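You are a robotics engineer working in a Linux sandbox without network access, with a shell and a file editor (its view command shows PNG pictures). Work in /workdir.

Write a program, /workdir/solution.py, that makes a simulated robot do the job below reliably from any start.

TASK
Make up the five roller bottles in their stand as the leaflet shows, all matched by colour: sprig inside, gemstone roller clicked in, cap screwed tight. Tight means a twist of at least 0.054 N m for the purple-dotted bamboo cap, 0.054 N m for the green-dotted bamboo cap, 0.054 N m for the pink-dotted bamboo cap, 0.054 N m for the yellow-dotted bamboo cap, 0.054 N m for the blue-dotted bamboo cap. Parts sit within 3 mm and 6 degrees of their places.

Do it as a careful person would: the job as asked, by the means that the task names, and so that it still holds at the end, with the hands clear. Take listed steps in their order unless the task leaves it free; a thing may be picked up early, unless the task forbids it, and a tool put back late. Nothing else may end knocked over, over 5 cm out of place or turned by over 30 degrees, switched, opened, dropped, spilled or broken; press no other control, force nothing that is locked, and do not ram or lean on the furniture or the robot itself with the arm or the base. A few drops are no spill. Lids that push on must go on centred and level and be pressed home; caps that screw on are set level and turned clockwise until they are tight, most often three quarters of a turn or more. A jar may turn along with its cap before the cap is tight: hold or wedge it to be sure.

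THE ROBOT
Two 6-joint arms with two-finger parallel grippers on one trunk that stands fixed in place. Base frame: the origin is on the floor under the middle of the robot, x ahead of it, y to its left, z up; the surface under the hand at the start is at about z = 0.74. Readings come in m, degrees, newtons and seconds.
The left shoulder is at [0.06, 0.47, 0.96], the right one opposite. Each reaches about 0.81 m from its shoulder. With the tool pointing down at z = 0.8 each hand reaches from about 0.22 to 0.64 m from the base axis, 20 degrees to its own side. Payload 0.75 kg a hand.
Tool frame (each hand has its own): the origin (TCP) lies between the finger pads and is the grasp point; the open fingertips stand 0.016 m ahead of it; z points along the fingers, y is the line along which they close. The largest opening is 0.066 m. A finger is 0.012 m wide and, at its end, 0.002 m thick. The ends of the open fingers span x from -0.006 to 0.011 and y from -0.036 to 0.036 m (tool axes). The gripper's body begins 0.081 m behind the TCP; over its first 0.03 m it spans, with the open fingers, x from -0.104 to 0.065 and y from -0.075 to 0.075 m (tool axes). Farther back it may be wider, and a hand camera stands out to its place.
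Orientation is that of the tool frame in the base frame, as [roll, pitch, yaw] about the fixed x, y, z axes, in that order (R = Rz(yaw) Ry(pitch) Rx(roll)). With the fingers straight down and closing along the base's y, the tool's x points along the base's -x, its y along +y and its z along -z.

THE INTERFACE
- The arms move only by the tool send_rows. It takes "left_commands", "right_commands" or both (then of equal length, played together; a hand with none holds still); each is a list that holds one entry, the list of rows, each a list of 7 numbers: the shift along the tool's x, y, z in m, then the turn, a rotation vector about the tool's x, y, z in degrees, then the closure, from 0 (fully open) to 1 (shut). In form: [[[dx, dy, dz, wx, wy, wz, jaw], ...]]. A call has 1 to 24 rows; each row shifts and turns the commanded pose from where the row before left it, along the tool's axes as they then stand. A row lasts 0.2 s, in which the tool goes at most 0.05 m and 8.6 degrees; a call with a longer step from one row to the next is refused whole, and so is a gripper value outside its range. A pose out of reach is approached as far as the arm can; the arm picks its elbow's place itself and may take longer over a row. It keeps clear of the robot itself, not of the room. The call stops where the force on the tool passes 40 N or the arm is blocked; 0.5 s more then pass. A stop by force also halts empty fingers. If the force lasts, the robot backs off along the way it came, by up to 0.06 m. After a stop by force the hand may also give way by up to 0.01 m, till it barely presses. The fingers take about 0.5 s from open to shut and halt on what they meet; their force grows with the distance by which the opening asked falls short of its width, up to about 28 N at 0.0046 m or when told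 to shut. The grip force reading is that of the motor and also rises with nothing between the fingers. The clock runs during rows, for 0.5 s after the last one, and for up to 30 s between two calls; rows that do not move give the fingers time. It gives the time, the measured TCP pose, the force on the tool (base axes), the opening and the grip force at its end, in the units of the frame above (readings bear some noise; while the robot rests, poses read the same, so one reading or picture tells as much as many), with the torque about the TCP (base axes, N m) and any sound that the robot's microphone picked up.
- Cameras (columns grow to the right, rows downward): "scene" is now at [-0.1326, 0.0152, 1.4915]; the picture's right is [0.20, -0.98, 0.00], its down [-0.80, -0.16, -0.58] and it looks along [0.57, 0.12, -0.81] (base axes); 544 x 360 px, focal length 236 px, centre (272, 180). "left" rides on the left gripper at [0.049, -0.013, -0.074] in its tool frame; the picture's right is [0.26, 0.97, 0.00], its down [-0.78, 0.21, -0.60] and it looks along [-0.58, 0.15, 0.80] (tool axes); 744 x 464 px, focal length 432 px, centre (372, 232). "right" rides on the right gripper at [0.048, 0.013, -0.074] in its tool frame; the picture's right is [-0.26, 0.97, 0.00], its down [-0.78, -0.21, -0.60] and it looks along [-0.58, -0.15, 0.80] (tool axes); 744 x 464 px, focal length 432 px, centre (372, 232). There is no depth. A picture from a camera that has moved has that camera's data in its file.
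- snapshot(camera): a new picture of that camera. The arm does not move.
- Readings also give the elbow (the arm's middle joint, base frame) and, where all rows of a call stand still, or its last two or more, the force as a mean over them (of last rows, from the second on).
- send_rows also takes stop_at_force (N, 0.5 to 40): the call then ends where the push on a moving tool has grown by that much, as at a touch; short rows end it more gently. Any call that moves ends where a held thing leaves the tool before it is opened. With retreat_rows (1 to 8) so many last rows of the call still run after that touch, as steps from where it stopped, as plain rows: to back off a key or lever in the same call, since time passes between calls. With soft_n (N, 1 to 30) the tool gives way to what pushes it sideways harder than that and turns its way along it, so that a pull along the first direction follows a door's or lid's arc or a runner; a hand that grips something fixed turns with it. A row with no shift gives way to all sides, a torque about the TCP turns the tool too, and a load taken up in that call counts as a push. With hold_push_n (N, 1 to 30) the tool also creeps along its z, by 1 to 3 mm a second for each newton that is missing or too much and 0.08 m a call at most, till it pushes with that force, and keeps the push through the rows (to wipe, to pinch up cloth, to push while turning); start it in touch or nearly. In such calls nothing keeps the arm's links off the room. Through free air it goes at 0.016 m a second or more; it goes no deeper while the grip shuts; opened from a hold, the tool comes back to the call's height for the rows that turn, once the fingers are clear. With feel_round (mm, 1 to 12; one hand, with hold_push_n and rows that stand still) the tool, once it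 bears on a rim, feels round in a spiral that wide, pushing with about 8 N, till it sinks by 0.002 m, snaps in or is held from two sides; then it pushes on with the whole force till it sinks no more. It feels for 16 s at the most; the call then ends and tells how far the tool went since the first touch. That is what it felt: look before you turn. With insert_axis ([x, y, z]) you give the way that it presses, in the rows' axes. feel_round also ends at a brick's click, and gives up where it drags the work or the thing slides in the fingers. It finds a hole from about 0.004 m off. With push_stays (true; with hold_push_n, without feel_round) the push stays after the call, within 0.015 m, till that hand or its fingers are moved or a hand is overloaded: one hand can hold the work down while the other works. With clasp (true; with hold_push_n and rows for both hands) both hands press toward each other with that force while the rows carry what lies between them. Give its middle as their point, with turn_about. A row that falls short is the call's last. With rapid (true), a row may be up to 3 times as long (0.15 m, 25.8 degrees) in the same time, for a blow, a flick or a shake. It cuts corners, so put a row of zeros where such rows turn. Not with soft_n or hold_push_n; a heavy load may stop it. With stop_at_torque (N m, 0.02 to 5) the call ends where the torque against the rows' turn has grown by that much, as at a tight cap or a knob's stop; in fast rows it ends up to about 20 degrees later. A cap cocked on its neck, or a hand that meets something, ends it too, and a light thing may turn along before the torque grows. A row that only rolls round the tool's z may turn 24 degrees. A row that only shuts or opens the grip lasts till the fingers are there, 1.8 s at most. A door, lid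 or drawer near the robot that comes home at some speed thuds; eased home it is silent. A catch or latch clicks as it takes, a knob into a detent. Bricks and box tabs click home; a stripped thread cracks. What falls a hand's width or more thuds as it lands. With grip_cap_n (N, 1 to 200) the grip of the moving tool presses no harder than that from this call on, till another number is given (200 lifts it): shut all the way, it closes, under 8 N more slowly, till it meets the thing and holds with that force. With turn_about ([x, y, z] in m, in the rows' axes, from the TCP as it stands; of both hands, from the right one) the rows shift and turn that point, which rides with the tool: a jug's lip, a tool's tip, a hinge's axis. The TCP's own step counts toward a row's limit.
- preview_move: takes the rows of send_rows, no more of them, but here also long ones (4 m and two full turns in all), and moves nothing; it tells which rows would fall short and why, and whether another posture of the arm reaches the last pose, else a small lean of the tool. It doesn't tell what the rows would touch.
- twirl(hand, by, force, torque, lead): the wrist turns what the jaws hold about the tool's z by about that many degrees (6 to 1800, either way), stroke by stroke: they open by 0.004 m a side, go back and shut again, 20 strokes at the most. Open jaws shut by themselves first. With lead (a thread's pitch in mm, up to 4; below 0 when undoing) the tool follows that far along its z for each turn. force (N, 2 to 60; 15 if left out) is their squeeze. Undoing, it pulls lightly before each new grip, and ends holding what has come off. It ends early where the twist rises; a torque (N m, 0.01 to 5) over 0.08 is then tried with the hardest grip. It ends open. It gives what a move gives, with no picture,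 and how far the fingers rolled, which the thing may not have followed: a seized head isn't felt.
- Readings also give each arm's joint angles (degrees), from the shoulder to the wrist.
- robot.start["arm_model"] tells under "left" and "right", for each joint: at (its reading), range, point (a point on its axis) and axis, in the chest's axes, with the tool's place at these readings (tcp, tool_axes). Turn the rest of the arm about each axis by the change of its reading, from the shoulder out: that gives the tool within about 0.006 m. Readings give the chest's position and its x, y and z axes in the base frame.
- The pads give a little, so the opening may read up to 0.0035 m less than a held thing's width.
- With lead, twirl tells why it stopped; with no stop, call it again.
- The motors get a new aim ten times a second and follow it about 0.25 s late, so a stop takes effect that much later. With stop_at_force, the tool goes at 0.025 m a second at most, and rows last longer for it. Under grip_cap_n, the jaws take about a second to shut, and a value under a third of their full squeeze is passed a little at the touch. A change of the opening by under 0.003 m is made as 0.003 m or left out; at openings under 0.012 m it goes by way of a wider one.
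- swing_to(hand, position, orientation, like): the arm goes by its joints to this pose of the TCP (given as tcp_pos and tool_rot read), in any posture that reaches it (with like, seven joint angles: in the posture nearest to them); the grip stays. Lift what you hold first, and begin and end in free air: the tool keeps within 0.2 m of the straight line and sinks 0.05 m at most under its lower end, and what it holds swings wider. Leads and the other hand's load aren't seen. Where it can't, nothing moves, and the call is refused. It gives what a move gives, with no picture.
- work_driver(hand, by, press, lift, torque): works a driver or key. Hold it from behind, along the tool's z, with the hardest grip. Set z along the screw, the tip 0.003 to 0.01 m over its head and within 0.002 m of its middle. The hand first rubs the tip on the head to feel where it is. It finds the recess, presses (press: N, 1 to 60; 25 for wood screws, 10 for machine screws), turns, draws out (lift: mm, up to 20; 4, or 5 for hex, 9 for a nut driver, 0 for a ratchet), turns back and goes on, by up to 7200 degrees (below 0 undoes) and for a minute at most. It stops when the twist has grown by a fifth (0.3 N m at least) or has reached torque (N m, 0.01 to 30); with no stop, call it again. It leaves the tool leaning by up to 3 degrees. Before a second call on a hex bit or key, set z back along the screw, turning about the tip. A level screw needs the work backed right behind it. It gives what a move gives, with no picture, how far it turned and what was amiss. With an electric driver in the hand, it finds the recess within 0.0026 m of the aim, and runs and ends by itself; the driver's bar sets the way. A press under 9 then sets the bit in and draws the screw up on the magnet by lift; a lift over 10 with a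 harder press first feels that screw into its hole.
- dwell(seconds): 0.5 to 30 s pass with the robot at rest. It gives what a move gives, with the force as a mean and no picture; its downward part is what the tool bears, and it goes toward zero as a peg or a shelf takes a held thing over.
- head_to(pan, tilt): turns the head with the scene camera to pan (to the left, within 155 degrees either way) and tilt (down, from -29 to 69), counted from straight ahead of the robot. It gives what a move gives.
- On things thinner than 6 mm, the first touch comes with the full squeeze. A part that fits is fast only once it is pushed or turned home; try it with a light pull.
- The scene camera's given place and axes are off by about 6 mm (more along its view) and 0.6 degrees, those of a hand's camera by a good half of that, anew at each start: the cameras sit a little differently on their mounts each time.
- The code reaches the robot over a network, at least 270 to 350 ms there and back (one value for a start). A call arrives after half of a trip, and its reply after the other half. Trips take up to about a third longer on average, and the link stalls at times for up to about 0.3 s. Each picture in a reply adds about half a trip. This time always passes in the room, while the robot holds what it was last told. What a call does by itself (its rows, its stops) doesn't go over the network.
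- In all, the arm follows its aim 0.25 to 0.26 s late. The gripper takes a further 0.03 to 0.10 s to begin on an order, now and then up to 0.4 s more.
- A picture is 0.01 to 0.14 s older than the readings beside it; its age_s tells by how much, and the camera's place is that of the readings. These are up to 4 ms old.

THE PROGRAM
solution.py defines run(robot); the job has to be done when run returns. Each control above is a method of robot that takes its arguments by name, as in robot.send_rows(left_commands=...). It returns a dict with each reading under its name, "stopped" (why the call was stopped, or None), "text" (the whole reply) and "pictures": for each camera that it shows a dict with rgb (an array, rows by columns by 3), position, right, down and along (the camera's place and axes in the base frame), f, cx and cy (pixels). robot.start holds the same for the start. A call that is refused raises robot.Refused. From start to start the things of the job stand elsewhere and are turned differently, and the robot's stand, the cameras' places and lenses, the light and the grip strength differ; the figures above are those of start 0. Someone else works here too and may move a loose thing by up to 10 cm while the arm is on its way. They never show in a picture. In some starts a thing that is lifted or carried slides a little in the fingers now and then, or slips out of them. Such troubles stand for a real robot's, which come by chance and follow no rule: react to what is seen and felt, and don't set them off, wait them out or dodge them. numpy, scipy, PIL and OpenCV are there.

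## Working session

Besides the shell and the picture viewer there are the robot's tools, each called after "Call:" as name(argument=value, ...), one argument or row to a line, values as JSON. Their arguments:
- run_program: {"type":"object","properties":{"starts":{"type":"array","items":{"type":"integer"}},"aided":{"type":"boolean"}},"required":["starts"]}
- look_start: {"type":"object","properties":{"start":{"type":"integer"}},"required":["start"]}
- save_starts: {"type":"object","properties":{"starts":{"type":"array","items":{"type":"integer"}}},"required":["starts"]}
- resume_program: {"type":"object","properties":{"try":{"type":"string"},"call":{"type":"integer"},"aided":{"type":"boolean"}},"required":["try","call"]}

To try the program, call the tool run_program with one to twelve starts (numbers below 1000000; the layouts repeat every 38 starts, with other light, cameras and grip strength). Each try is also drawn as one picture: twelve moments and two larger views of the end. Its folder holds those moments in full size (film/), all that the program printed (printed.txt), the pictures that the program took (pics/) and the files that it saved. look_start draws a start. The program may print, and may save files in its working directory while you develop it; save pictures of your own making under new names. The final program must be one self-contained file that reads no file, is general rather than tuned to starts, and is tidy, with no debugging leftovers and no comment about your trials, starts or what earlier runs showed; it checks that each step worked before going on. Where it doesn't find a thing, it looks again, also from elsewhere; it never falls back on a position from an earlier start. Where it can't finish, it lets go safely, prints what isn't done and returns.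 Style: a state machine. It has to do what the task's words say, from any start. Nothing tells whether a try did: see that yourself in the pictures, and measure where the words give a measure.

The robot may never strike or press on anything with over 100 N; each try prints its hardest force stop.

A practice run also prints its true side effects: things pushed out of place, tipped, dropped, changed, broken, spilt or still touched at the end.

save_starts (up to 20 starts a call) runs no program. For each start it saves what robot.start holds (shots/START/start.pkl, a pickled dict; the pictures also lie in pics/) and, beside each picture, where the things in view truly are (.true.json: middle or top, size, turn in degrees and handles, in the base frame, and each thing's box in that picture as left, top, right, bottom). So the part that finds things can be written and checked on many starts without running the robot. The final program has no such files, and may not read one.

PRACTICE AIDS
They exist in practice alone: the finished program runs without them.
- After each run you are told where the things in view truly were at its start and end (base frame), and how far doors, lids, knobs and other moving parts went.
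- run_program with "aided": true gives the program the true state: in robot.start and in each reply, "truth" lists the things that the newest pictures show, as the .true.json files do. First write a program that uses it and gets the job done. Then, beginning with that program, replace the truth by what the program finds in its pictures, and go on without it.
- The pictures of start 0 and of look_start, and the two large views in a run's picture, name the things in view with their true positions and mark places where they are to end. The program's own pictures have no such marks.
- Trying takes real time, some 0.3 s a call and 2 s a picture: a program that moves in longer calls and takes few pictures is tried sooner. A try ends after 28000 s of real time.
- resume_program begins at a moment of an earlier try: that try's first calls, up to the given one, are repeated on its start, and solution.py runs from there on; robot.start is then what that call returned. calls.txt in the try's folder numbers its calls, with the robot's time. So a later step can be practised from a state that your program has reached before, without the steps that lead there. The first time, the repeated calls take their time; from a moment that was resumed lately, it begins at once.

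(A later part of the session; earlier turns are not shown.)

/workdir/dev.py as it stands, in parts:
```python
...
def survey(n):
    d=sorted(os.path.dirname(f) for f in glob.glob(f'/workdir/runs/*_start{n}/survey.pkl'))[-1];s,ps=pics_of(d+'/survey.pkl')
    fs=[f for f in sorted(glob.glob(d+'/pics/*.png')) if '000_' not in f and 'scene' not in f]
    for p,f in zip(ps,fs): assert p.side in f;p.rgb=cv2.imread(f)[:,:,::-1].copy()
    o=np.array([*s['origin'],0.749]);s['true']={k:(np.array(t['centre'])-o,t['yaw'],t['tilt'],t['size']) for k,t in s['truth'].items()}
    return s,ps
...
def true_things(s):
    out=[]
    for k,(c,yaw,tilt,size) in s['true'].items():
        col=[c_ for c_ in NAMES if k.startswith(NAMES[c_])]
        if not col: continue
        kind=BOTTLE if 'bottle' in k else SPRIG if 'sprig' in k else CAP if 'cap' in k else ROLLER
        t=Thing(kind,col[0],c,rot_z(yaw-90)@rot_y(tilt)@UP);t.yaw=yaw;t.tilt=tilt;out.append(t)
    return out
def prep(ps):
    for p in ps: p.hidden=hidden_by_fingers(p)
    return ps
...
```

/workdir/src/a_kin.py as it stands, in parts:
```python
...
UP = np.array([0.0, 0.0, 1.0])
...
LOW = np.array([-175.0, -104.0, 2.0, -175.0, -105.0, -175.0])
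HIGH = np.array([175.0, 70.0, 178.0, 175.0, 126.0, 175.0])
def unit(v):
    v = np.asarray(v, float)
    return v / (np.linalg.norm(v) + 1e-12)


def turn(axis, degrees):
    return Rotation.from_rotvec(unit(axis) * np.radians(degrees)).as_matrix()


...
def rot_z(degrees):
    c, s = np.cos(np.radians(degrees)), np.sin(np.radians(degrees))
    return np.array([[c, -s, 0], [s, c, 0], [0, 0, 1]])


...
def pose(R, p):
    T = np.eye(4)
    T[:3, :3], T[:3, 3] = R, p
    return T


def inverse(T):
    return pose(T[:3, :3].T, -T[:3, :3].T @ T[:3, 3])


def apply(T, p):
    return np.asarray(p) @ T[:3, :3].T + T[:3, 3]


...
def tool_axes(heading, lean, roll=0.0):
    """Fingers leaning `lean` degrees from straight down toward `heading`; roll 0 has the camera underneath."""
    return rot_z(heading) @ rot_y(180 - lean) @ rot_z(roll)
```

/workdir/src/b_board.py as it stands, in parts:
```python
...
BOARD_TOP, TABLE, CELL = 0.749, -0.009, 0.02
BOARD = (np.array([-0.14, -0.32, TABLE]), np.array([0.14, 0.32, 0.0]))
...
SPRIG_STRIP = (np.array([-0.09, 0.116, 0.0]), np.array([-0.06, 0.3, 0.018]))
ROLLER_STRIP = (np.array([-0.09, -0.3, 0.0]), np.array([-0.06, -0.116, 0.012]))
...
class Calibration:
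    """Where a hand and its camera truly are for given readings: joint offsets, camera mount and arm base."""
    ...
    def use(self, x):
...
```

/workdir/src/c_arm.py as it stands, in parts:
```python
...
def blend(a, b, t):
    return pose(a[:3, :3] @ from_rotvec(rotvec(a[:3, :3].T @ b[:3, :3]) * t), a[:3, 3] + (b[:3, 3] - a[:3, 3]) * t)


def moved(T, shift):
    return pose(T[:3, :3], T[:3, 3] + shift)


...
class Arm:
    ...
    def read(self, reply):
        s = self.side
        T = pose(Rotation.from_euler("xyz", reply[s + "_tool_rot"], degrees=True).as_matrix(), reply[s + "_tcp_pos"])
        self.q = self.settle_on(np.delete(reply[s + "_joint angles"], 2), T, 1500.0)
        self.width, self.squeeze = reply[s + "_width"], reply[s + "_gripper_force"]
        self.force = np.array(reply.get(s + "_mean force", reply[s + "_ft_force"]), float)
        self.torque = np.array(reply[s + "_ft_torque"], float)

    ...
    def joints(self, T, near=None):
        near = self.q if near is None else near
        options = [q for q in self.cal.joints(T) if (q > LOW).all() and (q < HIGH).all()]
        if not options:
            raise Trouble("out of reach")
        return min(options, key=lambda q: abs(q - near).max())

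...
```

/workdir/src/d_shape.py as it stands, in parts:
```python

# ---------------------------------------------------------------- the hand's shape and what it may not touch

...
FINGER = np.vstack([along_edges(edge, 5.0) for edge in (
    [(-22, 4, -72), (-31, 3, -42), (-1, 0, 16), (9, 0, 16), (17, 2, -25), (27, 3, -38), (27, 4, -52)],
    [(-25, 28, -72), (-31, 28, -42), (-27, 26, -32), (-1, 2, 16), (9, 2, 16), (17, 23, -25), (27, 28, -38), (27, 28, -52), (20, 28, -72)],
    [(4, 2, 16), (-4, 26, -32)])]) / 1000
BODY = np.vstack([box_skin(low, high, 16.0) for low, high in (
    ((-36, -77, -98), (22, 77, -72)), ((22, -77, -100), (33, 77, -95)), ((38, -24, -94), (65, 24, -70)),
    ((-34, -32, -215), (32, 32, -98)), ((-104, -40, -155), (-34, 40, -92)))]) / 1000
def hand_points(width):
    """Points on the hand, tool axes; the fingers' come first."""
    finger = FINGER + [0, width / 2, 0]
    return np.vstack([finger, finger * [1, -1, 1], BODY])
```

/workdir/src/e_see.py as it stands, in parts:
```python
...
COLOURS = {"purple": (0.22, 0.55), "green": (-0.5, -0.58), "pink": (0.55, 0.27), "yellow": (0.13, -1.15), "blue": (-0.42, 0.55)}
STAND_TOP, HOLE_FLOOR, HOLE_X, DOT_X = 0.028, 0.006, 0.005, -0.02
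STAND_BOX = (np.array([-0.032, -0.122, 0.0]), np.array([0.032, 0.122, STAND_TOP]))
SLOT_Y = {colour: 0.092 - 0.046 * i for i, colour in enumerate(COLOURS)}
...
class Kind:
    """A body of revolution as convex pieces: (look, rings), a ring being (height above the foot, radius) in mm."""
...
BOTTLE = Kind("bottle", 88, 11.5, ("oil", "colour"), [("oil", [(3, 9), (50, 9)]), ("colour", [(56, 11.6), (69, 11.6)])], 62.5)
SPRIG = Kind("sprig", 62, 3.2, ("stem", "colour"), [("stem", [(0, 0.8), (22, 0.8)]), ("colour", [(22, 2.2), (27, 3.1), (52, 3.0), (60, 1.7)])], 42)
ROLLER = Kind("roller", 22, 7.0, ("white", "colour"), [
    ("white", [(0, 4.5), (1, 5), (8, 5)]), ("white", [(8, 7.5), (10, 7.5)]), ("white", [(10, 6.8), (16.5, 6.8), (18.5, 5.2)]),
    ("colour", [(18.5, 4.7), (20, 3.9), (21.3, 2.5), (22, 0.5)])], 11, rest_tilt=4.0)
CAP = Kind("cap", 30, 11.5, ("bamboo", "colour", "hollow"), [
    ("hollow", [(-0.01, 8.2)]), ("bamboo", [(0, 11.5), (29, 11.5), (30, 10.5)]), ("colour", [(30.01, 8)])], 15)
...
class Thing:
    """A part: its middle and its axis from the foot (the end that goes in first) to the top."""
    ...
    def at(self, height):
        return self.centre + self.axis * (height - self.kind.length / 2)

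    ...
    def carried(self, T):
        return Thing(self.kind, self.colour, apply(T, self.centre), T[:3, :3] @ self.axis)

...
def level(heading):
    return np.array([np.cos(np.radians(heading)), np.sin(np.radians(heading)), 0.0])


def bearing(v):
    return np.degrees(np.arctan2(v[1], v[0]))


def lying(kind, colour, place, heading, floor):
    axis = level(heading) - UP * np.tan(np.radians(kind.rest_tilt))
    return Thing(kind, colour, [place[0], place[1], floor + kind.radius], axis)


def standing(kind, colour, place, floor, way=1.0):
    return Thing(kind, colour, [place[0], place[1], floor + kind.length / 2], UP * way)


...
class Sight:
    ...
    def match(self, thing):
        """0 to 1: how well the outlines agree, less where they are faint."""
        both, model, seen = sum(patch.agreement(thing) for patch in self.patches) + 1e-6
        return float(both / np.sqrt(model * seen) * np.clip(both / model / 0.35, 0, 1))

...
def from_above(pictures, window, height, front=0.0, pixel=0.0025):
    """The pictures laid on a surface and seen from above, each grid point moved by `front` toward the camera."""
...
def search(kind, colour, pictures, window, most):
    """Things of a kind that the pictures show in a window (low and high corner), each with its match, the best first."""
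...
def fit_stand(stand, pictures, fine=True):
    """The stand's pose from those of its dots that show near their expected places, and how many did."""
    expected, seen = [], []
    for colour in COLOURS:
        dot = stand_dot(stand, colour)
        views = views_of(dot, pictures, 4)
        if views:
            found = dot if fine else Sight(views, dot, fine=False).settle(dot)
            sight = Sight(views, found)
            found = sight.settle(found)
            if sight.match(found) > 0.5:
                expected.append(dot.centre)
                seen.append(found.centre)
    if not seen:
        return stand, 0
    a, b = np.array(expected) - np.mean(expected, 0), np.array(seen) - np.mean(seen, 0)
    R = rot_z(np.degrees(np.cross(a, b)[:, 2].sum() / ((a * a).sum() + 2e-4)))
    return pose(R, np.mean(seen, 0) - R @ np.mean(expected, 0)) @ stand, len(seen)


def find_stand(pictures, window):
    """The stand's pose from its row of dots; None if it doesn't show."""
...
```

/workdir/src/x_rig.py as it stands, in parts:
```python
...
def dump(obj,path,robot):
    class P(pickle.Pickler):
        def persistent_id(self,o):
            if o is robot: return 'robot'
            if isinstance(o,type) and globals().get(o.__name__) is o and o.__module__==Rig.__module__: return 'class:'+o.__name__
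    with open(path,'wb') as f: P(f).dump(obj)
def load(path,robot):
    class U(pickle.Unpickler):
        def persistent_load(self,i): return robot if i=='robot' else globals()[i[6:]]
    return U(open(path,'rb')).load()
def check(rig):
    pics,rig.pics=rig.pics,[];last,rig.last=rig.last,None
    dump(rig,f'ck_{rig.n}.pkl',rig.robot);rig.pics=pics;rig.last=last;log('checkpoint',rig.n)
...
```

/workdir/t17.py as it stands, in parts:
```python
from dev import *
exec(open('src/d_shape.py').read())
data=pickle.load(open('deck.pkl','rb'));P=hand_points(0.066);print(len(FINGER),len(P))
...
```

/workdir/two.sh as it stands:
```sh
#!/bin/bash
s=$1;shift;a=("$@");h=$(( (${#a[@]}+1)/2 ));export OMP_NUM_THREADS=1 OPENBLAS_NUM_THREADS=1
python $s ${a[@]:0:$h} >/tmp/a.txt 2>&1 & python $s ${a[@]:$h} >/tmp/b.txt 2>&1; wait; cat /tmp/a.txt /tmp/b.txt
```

View /workdir/v/m.png

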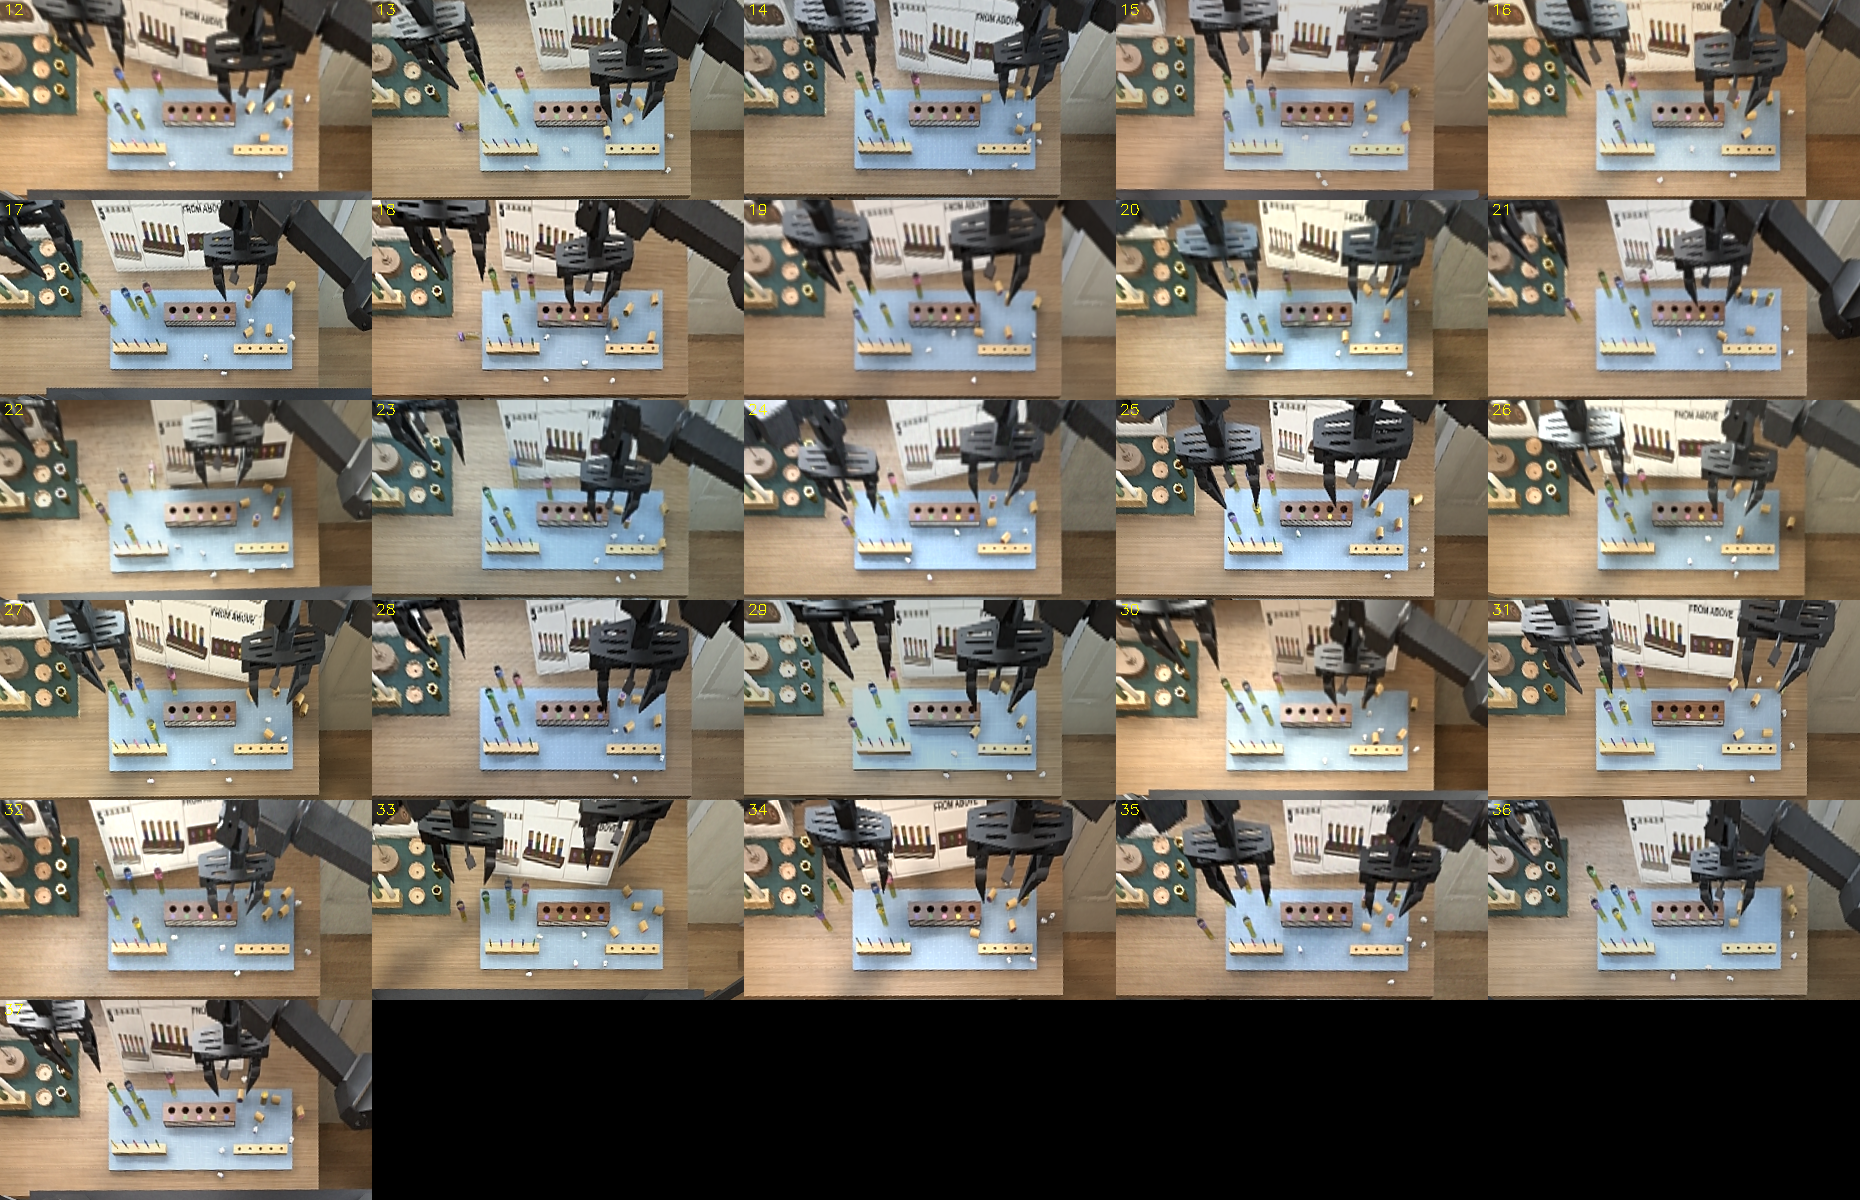

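```bash
cd /workdir; python - <<'E'
s=open('src/e_see.py').read()
s=s.replace("if sight.match(found) > 0.5:","if sight.match(found) > 0.42:").replace('ROLLER = Kind("roller", 22, 7.0,','ROLLER = Kind("roller", 22, 7.2,')
s+='''

def find_leaflet(pictures):
    """The leaflet's lower front edge: a pose at its middle (x into the leaflet) and half its width; None if there is none."""
    grid, layers = from_above(pictures, ((0.145, -0.38), (0.3, 0.38)), lambda grid: TABLE)
    pale = sum(valid * (abs(red - blue) < 0.22) for (red, blue, _), valid in layers) / (sum(valid for _, valid in layers) + 1e-3)
    mask = cv2.morphologyEx((pale > 0.6).astype(np.uint8), cv2.MORPH_OPEN, np.ones((5, 15), np.uint8))
    columns = np.nonzero(mask.any(0))[0]
    if len(columns) < 60:
        return None
    edge = grid[mask.argmax(0)[columns], columns]
    pairs = [np.polyfit(edge[[i, i + 40], 1], edge[[i, i + 40], 0], 1) for i in range(0, len(edge) - 40, 3)]
    on_line = max((abs(np.polyval(line, edge[:, 1]) - edge[:, 0]) < 0.004 for line in pairs), key=np.sum)
    line, ends = np.polyfit(edge[on_line, 1], edge[on_line, 0], 1), edge[on_line][[0, -1], 1]
    half = max(np.ptp(ends) / 2, 0.42 - np.ptp(ends) / 2)
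    return pose(rot_z(-np.degrees(np.arctan(line[0]))), [np.polyval(line, ends.mean()) - 0.003, ends.mean(), TABLE]), half
'''
open('src/e_see.py','w').write(s)
s=open('src/d_shape.py').read()
s=s.replace("hand's shape and what it may not touch","hand's shape")
s+='''

SKIN = np.r_[np.zeros(2 * len(FINGER)), np.full(len(BODY), 0.005)]
'''
open('src/d_shape.py','w').write(s)
E
cat > src/f_plan.py <<'E'


# ---------------------------------------------------------------- what stands where, and the room that it leaves

OTHER_KIT = [(np.array([0.04, y, TABLE]), np.array([0.6, 1.0, z])) for y, z in ((0.422, 0.001), (0.44, 0.037), (0.57, 0.32))]
ROBOT_DECK = (np.array([-1.0, -1.0, 0.0]), np.array([0.203, 1.0, 0.84]))
FOOT_LEVEL = {BOTTLE.name: HOLE_FLOOR, SPRIG.name: 0.01, ROLLER.name: 0.086, CAP.name: 0.087}
NECK_TOP = HOLE_FLOOR + BOTTLE.length


def box_gap(points, box):
    out = np.maximum(box[0] - points, points - box[1])
    out[:, 2] = points[:, 2] - box[1][2]
    return np.linalg.norm(np.maximum(out, 0), axis=1) + np.minimum(out.max(1), 0)


class World:
    """Loose parts lie in the board's frame; those made up in the stand are kept in the stand's frame."""

    def __init__(self):
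        self.loose, self.made, self.stand, self.leaflet = [], {}, None, None

    def in_stand(self, kind, colour):
        return self.made[kind.name, colour].carried(self.stand)

    def seat(self, kind, colour):
        """The pose in which a part is let go at its place."""
        if kind is BOTTLE or (BOTTLE.name, colour) not in self.made:
            place = apply(self.stand, [HOLE_X, SLOT_Y[colour], 0])
        else:
            place = self.in_stand(BOTTLE, colour).at(BOTTLE.length)
        return standing(kind, colour, place, NECK_TOP - 0.034 if kind is SPRIG else FOOT_LEVEL[kind.name])

    def room(self, without=(), extra=()):
        things = [thing for thing in self.loose if not any(thing is other for other in without)] + list(extra)
        things += [thing.carried(self.stand) for key, thing in self.made.items() if key[0] != SPRIG.name and key not in without]
        return Room(self, things)


class Room:
    """Distances to all that may not be touched; nothing counts as free under an overhang."""

    def __init__(self, world, things):
        self.world, rods = world, [(0, 0, -1, 0, 0, 1, 0.01, 0.01)]
        for thing in things:
            kind = thing.kind
            spans = {BOTTLE: ((0, 0.076, 0.0116), (0.076, 0.088, 0.0075)), ROLLER: ((0, 0.008, 0.005), (0.008, 0.021, 0.0072))}
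            for low, high, radius in spans.get(kind, ((0, kind.length, kind.radius),)):
                rods.append((*thing.at((low + high) / 2), *thing.axis, (high - low) / 2, radius))
        self.rods = np.array(rods)
        self.to_stand = inverse(world.stand) if world.stand is not None else None

    def gaps(self, points):
        low, high = points.min(0) - 0.07, points.max(0) + 0.07
        rods = self.rods[((self.rods[:, :3] > low) & (self.rods[:, :3] < high))[:, :3].all(1)]
        gaps = [np.full(len(points), 0.05)]
        if len(rods):
            d = points[:, None] - rods[:, :3]
            d[..., 2] = np.maximum(d[..., 2], 0)
            along = (d * rods[:, 3:6]).sum(-1)
            a, r = abs(along) - rods[:, 6], np.sqrt(np.maximum((d * d).sum(-1) - along ** 2, 0)) - rods[:, 7]
            gaps.append((np.hypot(np.maximum(a, 0), np.maximum(r, 0)) + np.minimum(np.maximum(a, r), 0)).min(1))
        gaps += [box_gap(points, box) for box in (SPRIG_STRIP, ROLLER_STRIP, *OTHER_KIT) if (box[0] < high).all() and (box[1] > low).all()]
        if self.to_stand is not None:
            gaps.append(box_gap(apply(self.to_stand, points), STAND_BOX))
        if self.world.leaflet is not None:
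            p = apply(inverse(self.world.leaflet[0]), points)
            gaps.append(np.max([0.34 * p[:, 2] - 0.94 * p[:, 0], abs(p[:, 1]) - self.world.leaflet[1], p[:, 2] - 0.27], 0))
        return np.min(gaps, 0)

    def for_hand(self, arm, T, width):
        """The hand's least distance to things, and to the board or table."""
        points = apply(T, hand_points(width))
        on_board = (abs(points[:, :2]) < BOARD[1][:2] + 0.0015).all(1)
        floor = (points[:, 2] - np.where(on_board, 0.0, TABLE) - SKIN).min()
        deck = box_gap(apply(arm.cal.to_base, points), ROBOT_DECK).min()
        return min((self.gaps(points) - SKIN).min(), deck), floor


# ---------------------------------------------------------------- grasps and plans

class Grasp:
    """A way to hold a part: the tool's pose in the part's frame (origin in its middle, z along its axis).

    `lean` is the angle between the fingers and the way to the part's foot; with `ends` the pads close on its ends."""

    BITE = {"bottle": 0.0078, "sprig": 0.0025, "roller": 0.0054, "cap": 0.0078}

    def __init__(self, kind, lean, roll, height, cost=0.0, ends=False):
        self.kind, self.lean, self.roll, self.cost, self.ends = kind, lean, roll, cost, ends
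        sin, cos = np.sin(np.radians(lean)), abs(np.cos(np.radians(lean)))
        beyond = np.clip((self.BITE[kind.name] - 0.005 * cos) / max(sin, 0.4), 0.003, 0.011)
        self.point = np.array([0.004, 0, 0.016 - (min(beyond, 0.003) if ends and kind is ROLLER else beyond)])
        R = tool_axes(0, lean, roll + 90 * ends)
        self.T = pose(R, UP * (height - kind.length / 2) - R @ self.point)
        self.width = kind.length if ends else {SPRIG: 0.006, ROLLER: 0.0136}.get(kind, 2 * kind.radius)

    def on(self, thing, spin):
        """The tool's pose. The fingers head toward `spin` on a standing part and slant sideways by it on a lying one."""
        across = turn(thing.axis, spin) @ -UP if thing.lies else level(spin)
        y = unit(np.cross(thing.axis, across))
        return pose(np.array([np.cross(y, thing.axis), y, thing.axis]).T, thing.centre) @ self.T


def fitting_grasps(kind):
    """The grasps from which a part can be put in its place."""
    if kind is BOTTLE:
        return [Grasp(kind, lean, roll, height, abs(lean - 25) / 25 + roll / 180 + 0.6 * (height > 0.065))
                for lean in (15, 25, 35, 45, 55) for roll in (0, 180) for height in (0.06, 0.069) if roll == 0 or lean > 30]
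    if kind is SPRIG:
        return [Grasp(kind, lean, roll, 0.05, abs(lean - 25) / 25 + roll / 120) for lean in (15, 25, 35, 45, 55, 65) for roll in (0, 180)]
    height = 0.0155 if kind is ROLLER else 0.021
    return [Grasp(kind, lean, 180, height, (lean - 38) / 15) for lean in (38, 43, 48)]


def carrying_grasps(kind):
    """Further grasps, good for taking a part somewhere else."""
    height = {BOTTLE: 0.046, SPRIG: 0.04, ROLLER: 0.0135, CAP: 0.015}[kind]
    grasps = [Grasp(kind, lean, roll, height, abs(lean - 90) / 60) for lean in (45, 60, 75, 90, 105, 120, 135, 143) for roll in (0, 180)]
    if kind in (ROLLER, CAP):
        grasps += [Grasp(kind, 90, roll, kind.length / 2, 1.5 if kind is CAP else 3.0, ends=True) for roll in (0, 180)]
    return grasps


GRASPS = {kind.name: (fitting_grasps(kind), carrying_grasps(kind)) for kind in (BOTTLE, SPRIG, ROLLER, CAP)}
Hold = collections.namedtuple("Hold", "cost arm grasp spin T q opening")
Plan = collections.namedtuple("Plan", "cost pick put goal final")


def posture(arm, T):
    """The better joint angles for a pose, with a cost for nearness to a stretched arm or a straight wrist."""
    best = (np.inf, None)
    for q in arm.cal.joints(T):
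        if (q > LOW + 7).all() and (q < HIGH - 7).all() and 27 < q[2] < 160:
            cost = (max(0, 55 - q[2]) / 18) ** 2 + (max(0, 24 - abs(q[4])) / 10) ** 2 + (q[3] / 130) ** 2 + (max(0, abs(q[5]) - 150) / 20) ** 2
            if cost < best[0]:
                best = (cost, q)
    return best


def backed(T):
    """Where the hand waits before it closes in on a grasp."""
    return moved(T, 0.012 * UP - 0.04 * T[:3, 2])


def spins(arm, thing, grasp):
    if thing.lies:
        return (0, -15, 15, -30, 30, -45, 45) if grasp.ends else (0, -12, 12) if thing.kind is CAP and 55 < grasp.lean < 125 else (0,)
    return bearing(thing.centre - arm.cal.shoulder) + np.arange(-120, 121, 12)


def reachable(arm, thing, grasp):
    """The ways in which the arm reaches a grasp, whatever may be in the way."""
    if not thing.lies and thing.axis[2] * np.cos(np.radians(grasp.lean)) < 0.35:
        return []
    holds = []
    for spin in spins(arm, thing, grasp):
        T = grasp.on(thing, spin)
        cost, q = posture(arm, T)
        if q is not None:
            holds.append(Hold(cost + (abs(spin) / 25 if thing.lies else 0), arm, grasp, spin, T, q, None))
    return holds


def cleared(hold, room, gaps=(0.005, 0.0028), picking=True):
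    """The hold with the opening that leaves most room and with the cost of what is lacking; None if it doesn't fit."""
    best = None
    for gap in gaps:
        opening = hold.grasp.width + 2 * gap
        space, floor = room.for_hand(hold.arm, hold.T, opening)
        if floor < (-0.001 if hold.grasp.kind is SPRIG else 0.0006) or space < -0.003:
            break
        if picking and space > 0.0005:
            space = min(space, *(room.for_hand(hold.arm, blend(hold.T, backed(hold.T), t), opening)[0] for t in (0.4, 1.0)))
        cost = hold.cost + (max(0, 0.0042 - space) / 0.0015) ** 2
        if space > 0.0005 and (best is None or cost < best.cost):
            best = hold._replace(cost=cost, opening=opening)
        if space > 0.0035:
            break
    return best


def cheapest(holds, check, most=1):
    """The best few holds that pass a check which can only add to their cost."""
    passed = []
    for hold in sorted(holds, key=lambda hold: hold.cost):
        if len(passed) >= most and hold.cost >= passed[most - 1].cost:
            break
        hold = check(hold)
        if hold:
            passed = sorted(passed + [hold], key=lambda hold: hold.cost)
    return passed[:most]


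class Planner:
    """Finds how to get a loose part to its place: straight there, or by putting it down where it can be taken better."""

    def __init__(self, world, arms, thing, shunned=()):
        self.world, self.arms, self.thing, self.shunned = world, arms, thing, shunned
        self.fitting, self.carrying = GRASPS[thing.kind.name]
        self.room_now, self.room_without = world.room(), world.room(without=[thing])
        self.fits = {}

    def fitting_hold(self, arm, grasp):
        """The best hold at the part's place in the stand."""
        if (arm, grasp) not in self.fits:
            seat = self.world.seat(self.thing.kind, self.thing.colour or "pink")
            room = self.world.room(without=[self.thing, (BOTTLE.name, self.thing.colour), (ROLLER.name, self.thing.colour)])
            holds = [hold._replace(cost=1.5 * hold.cost + grasp.cost) for hold in reachable(arm, seat, grasp)
                     if posture(arm, moved(hold.T, 0.045 * UP))[1] is not None]
            self.fits[arm, grasp] = (cheapest(holds, lambda hold: cleared(hold, room, (0.003,), False)) or [None])[0]
        return self.fits[arm, grasp]

    def picks(self, arm, grasp):
        holds = reachable(arm, self.thing, grasp)
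        holds = [hold._replace(cost=hold.cost + 3 * sum(abs(hold.q - q).max() < 12 for side, q in self.shunned if side == arm.side)) for hold in holds]
        return cheapest(holds, lambda hold: cleared(hold, self.room_now))

    def direct(self):
        plans = []
        for arm, grasp in itertools.product(self.arms, self.fitting if self.thing.colour else []):
            for pick in self.picks(arm, grasp):
                put = self.fitting_hold(arm, grasp)
                if put:
                    plans.append(Plan(pick.cost + put.cost, pick, put, self.world.seat(self.thing.kind, self.thing.colour), True))
        return min(plans, key=lambda plan: plan.cost, default=None)

    def all_picks(self):
        holds = [pick._replace(cost=pick.cost + grasp.cost + 0.8 * (grasp in self.fitting and self.thing.lies)) for arm in self.arms
                 for grasp in self.carrying + self.fitting for pick in self.picks(arm, grasp)]
        return sorted(holds, key=lambda hold: hold.cost)

    def resting(self, place, heading):
        if self.thing.kind is BOTTLE and heading is None:
            return standing(BOTTLE, self.thing.colour, place, 0.0)
        return lying(self.thing.kind, self.thing.colour, place, heading, 0.0)

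    def free_places(self):
        places = np.array([(x, y, 0.005) for x in np.arange(-0.11, 0.12, 0.03) for y in np.arange(-0.28, 0.29, 0.035)])
        return places[self.room_without.gaps(places) > self.thing.kind.radius + 0.01]

    def is_free(self, goal):
        points = goal.points()[::4]
        return self.room_without.gaps(points).min() > 0.008 and (abs(points[:, :2]) < BOARD[1][:2] - 0.012).all()

    def best_put(self, picks, goal, limit):
        """The cheapest of the picks that can also set the part down in the goal pose, as (cost, pick, put)."""
        best = (limit, None, None)
        for pick in picks:
            if pick.cost >= best[0]:
                break
            if np.linalg.norm(goal.centre - pick.arm.cal.shoulder) < 0.8:
                holds = [hold for hold in reachable(pick.arm, goal, pick.grasp) if hold.cost + pick.cost < best[0]]
                for put in cheapest(holds, lambda hold: cleared(hold, self.room_without, (0.004,), False)):
                    best = min(best, (pick.cost + put.cost, pick, put), key=lambda option: option[0])
        return best

    def staged(self, picks):
        """A plan that sets the part down so that the next grasp can take it to its place."""
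        upright = self.thing.kind is BOTTLE and not self.thing.lies
        goals = []
        for arm in self.arms:
            fits = sorted(filter(None, (self.fitting_hold(arm, grasp) for grasp in self.fitting)), key=lambda hold: hold.cost)
            fits = fits[:2] if upright else [fit for fit in fits if 35 <= fit.grasp.lean <= 55][:3]
            for fit, place in itertools.product(fits, self.free_places()):
                toward = bearing(arm.cal.shoulder - place)
                for heading in [None] if upright else toward + np.arange(-75, 76, 25):
                    goal = self.resting(place, heading)
                    T = fit.grasp.on(goal, toward + 180 if upright else 0)
                    cost, q = posture(arm, T)
                    cost += fit.cost + 2 * np.linalg.norm(place - self.thing.centre) + 2 * np.linalg.norm(place - fit.T[:3, 3])
                    if q is not None:
                        goals.append((Hold(cost, arm, fit.grasp, 0, T, q, None), goal))
        best, limit = None, 25.0
        for take, goal in sorted(goals, key=lambda pair: pair[0].cost):
            if take.cost + picks[0].cost >= limit - 0.2:
                break
            take = self.is_free(goal) and cleared(take, self.room_without, (0.007,))
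            if take:
                cost, pick, put = self.best_put(picks, goal, limit - take.cost)
                if pick:
                    limit = cost + take.cost
                    best = Plan(limit + 3, pick, put, goal, False)
        return best

    def nearer(self, picks, toward):
        """A plan that merely sets the part down in the open, near a point."""
        best, limit = None, 25.0
        for place in sorted(self.free_places(), key=lambda place: np.linalg.norm(place - toward)):
            detour = 25 * np.linalg.norm(place - toward) + 60 * max(0, 0.04 - self.room_without.gaps(place[None])[0])
            for heading in [None] if self.thing.kind is BOTTLE and not self.thing.lies else range(0, 360, 30):
                goal = self.resting(place, heading)
                if detour + picks[0].cost < limit and np.linalg.norm(goal.centre - self.thing.centre) > 0.03 and self.is_free(goal):
                    cost, pick, put = self.best_put(picks, goal, limit - detour)
                    if pick:
                        limit = cost + detour
                        best = Plan(limit + 8, pick, put, goal, False)
        return best

    def plan(self):
        direct = self.direct()
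        if direct and direct.cost < 4.5:
            return direct
        picks = self.all_picks()[:14]
        if not picks:
            return None
        plans = [plan for plan in (direct, self.staged(picks)) if plan]
        if not plans or min(plan.cost for plan in plans) > 14:
            between = sum(arm.cal.shoulder for arm in self.arms) / 2
            plans.append(self.nearer(picks, np.array([-0.04, between[1], 0.0])))
        return min(filter(None, plans), key=lambda plan: plan.cost, default=None)
E
sed -i '1s/^import itertools/import collections\nimport itertools/' src/a_kin.py
cat > t26.py <<'E'
from dev import *
W=((-0.21,-0.41),(0.23,0.43))
class A: pass
def setup(n):
    f=f'/tmp/w{n}.pkl';s,ps=survey(n);prep(ps);w=World();arms=[]
    for side,c in s['cal'].items():
        a=A();a.side=side;a.cal=Calibration(side,s['board'],c[1]);a.cal.use(c[0]);arms.append(a)
    w.stand=find_stand(ps,W);w.leaflet=find_leaflet(ps);T=true_things(s)
    if not os.path.exists(f):
        L=[]
        for kind in (BOTTLE,SPRIG):
            L+=[search(kind,c,ps,W if kind is BOTTLE else((-0.11,0.1),(-0.04,0.32)),3)[0][0] for c in COLOURS]
        for kind in (ROLLER,CAP): L+=[t for t,m in search(kind,None,ps,W,14)[:5]]
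        for t in L: t.colour=min((u for u in T if u.kind is t.kind),key=lambda u:np.linalg.norm(u.centre-t.centre)).colour
        pickle.dump([(t.kind.name,t.colour,t.centre,t.axis) for t in L],open(f,'wb'))
    w.loose=[Thing(globals()[k.upper()],*r) for k,*r in pickle.load(open(f,'rb'))]
    return s,w,arms
def d(h): return '%s%s%d/%d'%(h.arm.side[0],'E' if h.grasp.ends else '',h.grasp.lean,h.grasp.roll//180)
for n in map(int,sys.argv[1:]):
    s,w,arms=setup(n);print('==',n,s['origin'],'leaflet',w.leaflet and (w.leaflet[0][:2,3].round(3).tolist(),round(bearing(w.leaflet[0][:3,0])),round(float(w.leaflet[1]),3)))
    for kind in (BOTTLE,SPRIG,ROLLER,CAP):
        t0=time.time();out=[]
        key=lambda t:-min(np.linalg.norm(w.seat(kind,t.colour).centre-a.cal.shoulder) for a in (arms[:1] if kind is BOTTLE else arms))
        for t in sorted([t for t in w.loose if t.kind is kind],key=key):
            o=t.colour[:3]+':'
            for k in range(4):
                p=Planner(w,arms,t).plan()
                if p is None: o+='NONE';break
                o+='%s(%.0f)'%(d(p.pick),p.cost)
                if p.final: break
                t.centre,t.axis=p.goal.centre,p.goal.axis;o+='>'
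            out.append(o);w.loose.remove(t);w.made[kind.name,t.colour]=w.seat(kind,t.colour).carried(inverse(w.stand))
        print('  ',kind.name,' '.join(out),'%.0fs'%(time.time()-t0))
E
timeout 560 ./two.sh t26.py 0 1 3 7 9 10
```

```text
== 0 [ 0.42 -0.01] leaflet ([0.2, -0.037], -3, 0.23)
   bottle blu:l45/0(1) yel:l35/0(0) pin:l25/0(0) gre:l25/0(0) pur:l25/0(0) 1s
   sprig pin:l25/0(0) gre:l25/0(0) yel:l35/0(0) pur:l25/0(0) blu:r35/0(1) 1s
   roller pin:NONE gre:r90/0(4)>r38/1(0) yel:NONE pur:r48/1(1) blu:rE90/1(7)>r43/1(0) 1s
   cap pin:r38/1(0) gre:r43/1(1) yel:r90/1(4)>r38/1(0) pur:r43/1(1) blu:r38/1(0) 0s
== 1 [ 0.38 -0.01] leaflet ([0.211, 0.059], 2, 0.211)
   bottle blu:l35/0(1) yel:l25/0(0) pin:l25/0(0) gre:l25/0(0) pur:l25/0(0) 1s
   sprig gre:r25/0(0) pin:l25/0(0) pur:l25/0(0) yel:l25/0(0) blu:r25/0(0) 1s
   roller gre:r90/0(4)>r38/1(0) pin:r105/1(5)>r38/1(0) pur:rE90/0(7)>r38/1(0) yel:r43/1(2) blu:r38/1(0) 2s
   cap gre:r48/1(1) pin:r90/1(4)>r38/1(0) pur:r75/0(4)>r38/1(0) yel:r43/1(1) blu:r90/1(4)>r38/1(0) 2s
== 3 [ 0.47 -0.07] leaflet ([0.173, 0.038], 1, 0.21)
   bottle blu:l25/0(4)>r25/0(0) yel:r45/0(1) pin:l45/0(1) gre:l35/0(0) pur:l25/0(0) 1s
   sprig gre:r25/0(0) pur:l25/0(0) pin:l45/0(1) yel:l55/0(2) blu:r35/0(0) 1s
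   roller gre:r90/1(3)>r38/1(0) pur:l48/1(4) pin:r120/1(5)>r38/1(0) yel:r43/1(1) blu:r48/1(3) 1s
   cap gre:r48/1(1) pur:r90/1(4)>r38/1(0) pin:r105/1(4)>r38/1(0) yel:r90/1(4)>r38/1(1) blu:r38/1(0) 1s
== 7 [0.47 0.14] leaflet ([0.175, -0.056], -2, 0.211)
   bottle blu:l25/0(0) yel:l25/0(0) pin:l25/0(0) gre:l25/0(0) pur:l25/0(0) 1s
   sprig blu:l25/0(0) yel:l25/0(0) pin:l25/0(0) gre:l25/0(0) pur:l25/0(0) 1s
   roller blu:r48/1(1) yel:NONE pin:l43/1(1) pin:NONE pur:r75/0(4)>l38/1(0) 0s
   cap blu:r90/1(4)>r38/1(0) yel:r120/0(5)>l38/1(0) pin:r38/1(4)>l38/1(0) gre:r105/1(5)>l38/1(0) pur:r45/0(5)>l38/1(0) 2s
== 9 [0.38 0.14] leaflet ([0.214, 0.076], -6, 0.211)
   bottle blu:l25/0(0) yel:l25/0(0) pin:l25/0(0) gre:l90/1(5)>l45/0(1) pur:l25/0(0) 1s
   sprig blu:l25/0(0) yel:l25/0(0) pin:l25/0(0) gre:l25/0(0) pur:l25/0(0) 1s
   roller blu:rE90/1(8)>r43/1(1) yel:l120/0(5)>r43/1(1) pin:r60/1(5)>r43/1(1) gre:r75/0(5)>l43/1(1) pur:r120/1(6)>l48/1(1) 5s
   cap blu:r75/1(4)>r38/1(0) yel:r38/1(1) pin:r90/0(4)>l38/1(0) gre:r135/1(5)>l43/1(1) pur:r105/0(4)>l38/1(0) 2s
== 10 [0.47 0.04] leaflet ([0.201, -0.007], 4, 0.212)
   bottle blu:l45/0(1) yel:l35/0(0) pin:l25/0(0) gre:l90/0(5)>l45/0(1) pur:l25/0(0) 1s
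   sprig yel:l35/0(0) pin:l25/0(0) blu:l45/0(1) gre:l25/0(0) pur:l25/0(0) 1s
   roller yel:r43/1(1) pin:r90/1(4)>r38/1(0) blu:r90/1(4)>r38/1(0) gre:r43/1(7) pur:r90/1(4)>l38/1(0) 2s
   cap yel:r105/0(4)>r38/1(0) pin:r38/1(0) blu:r38/1(0) gre:rE90/0(6)>l38/1(0) pur:r38/1(4)>l38/1(0) 1s
```

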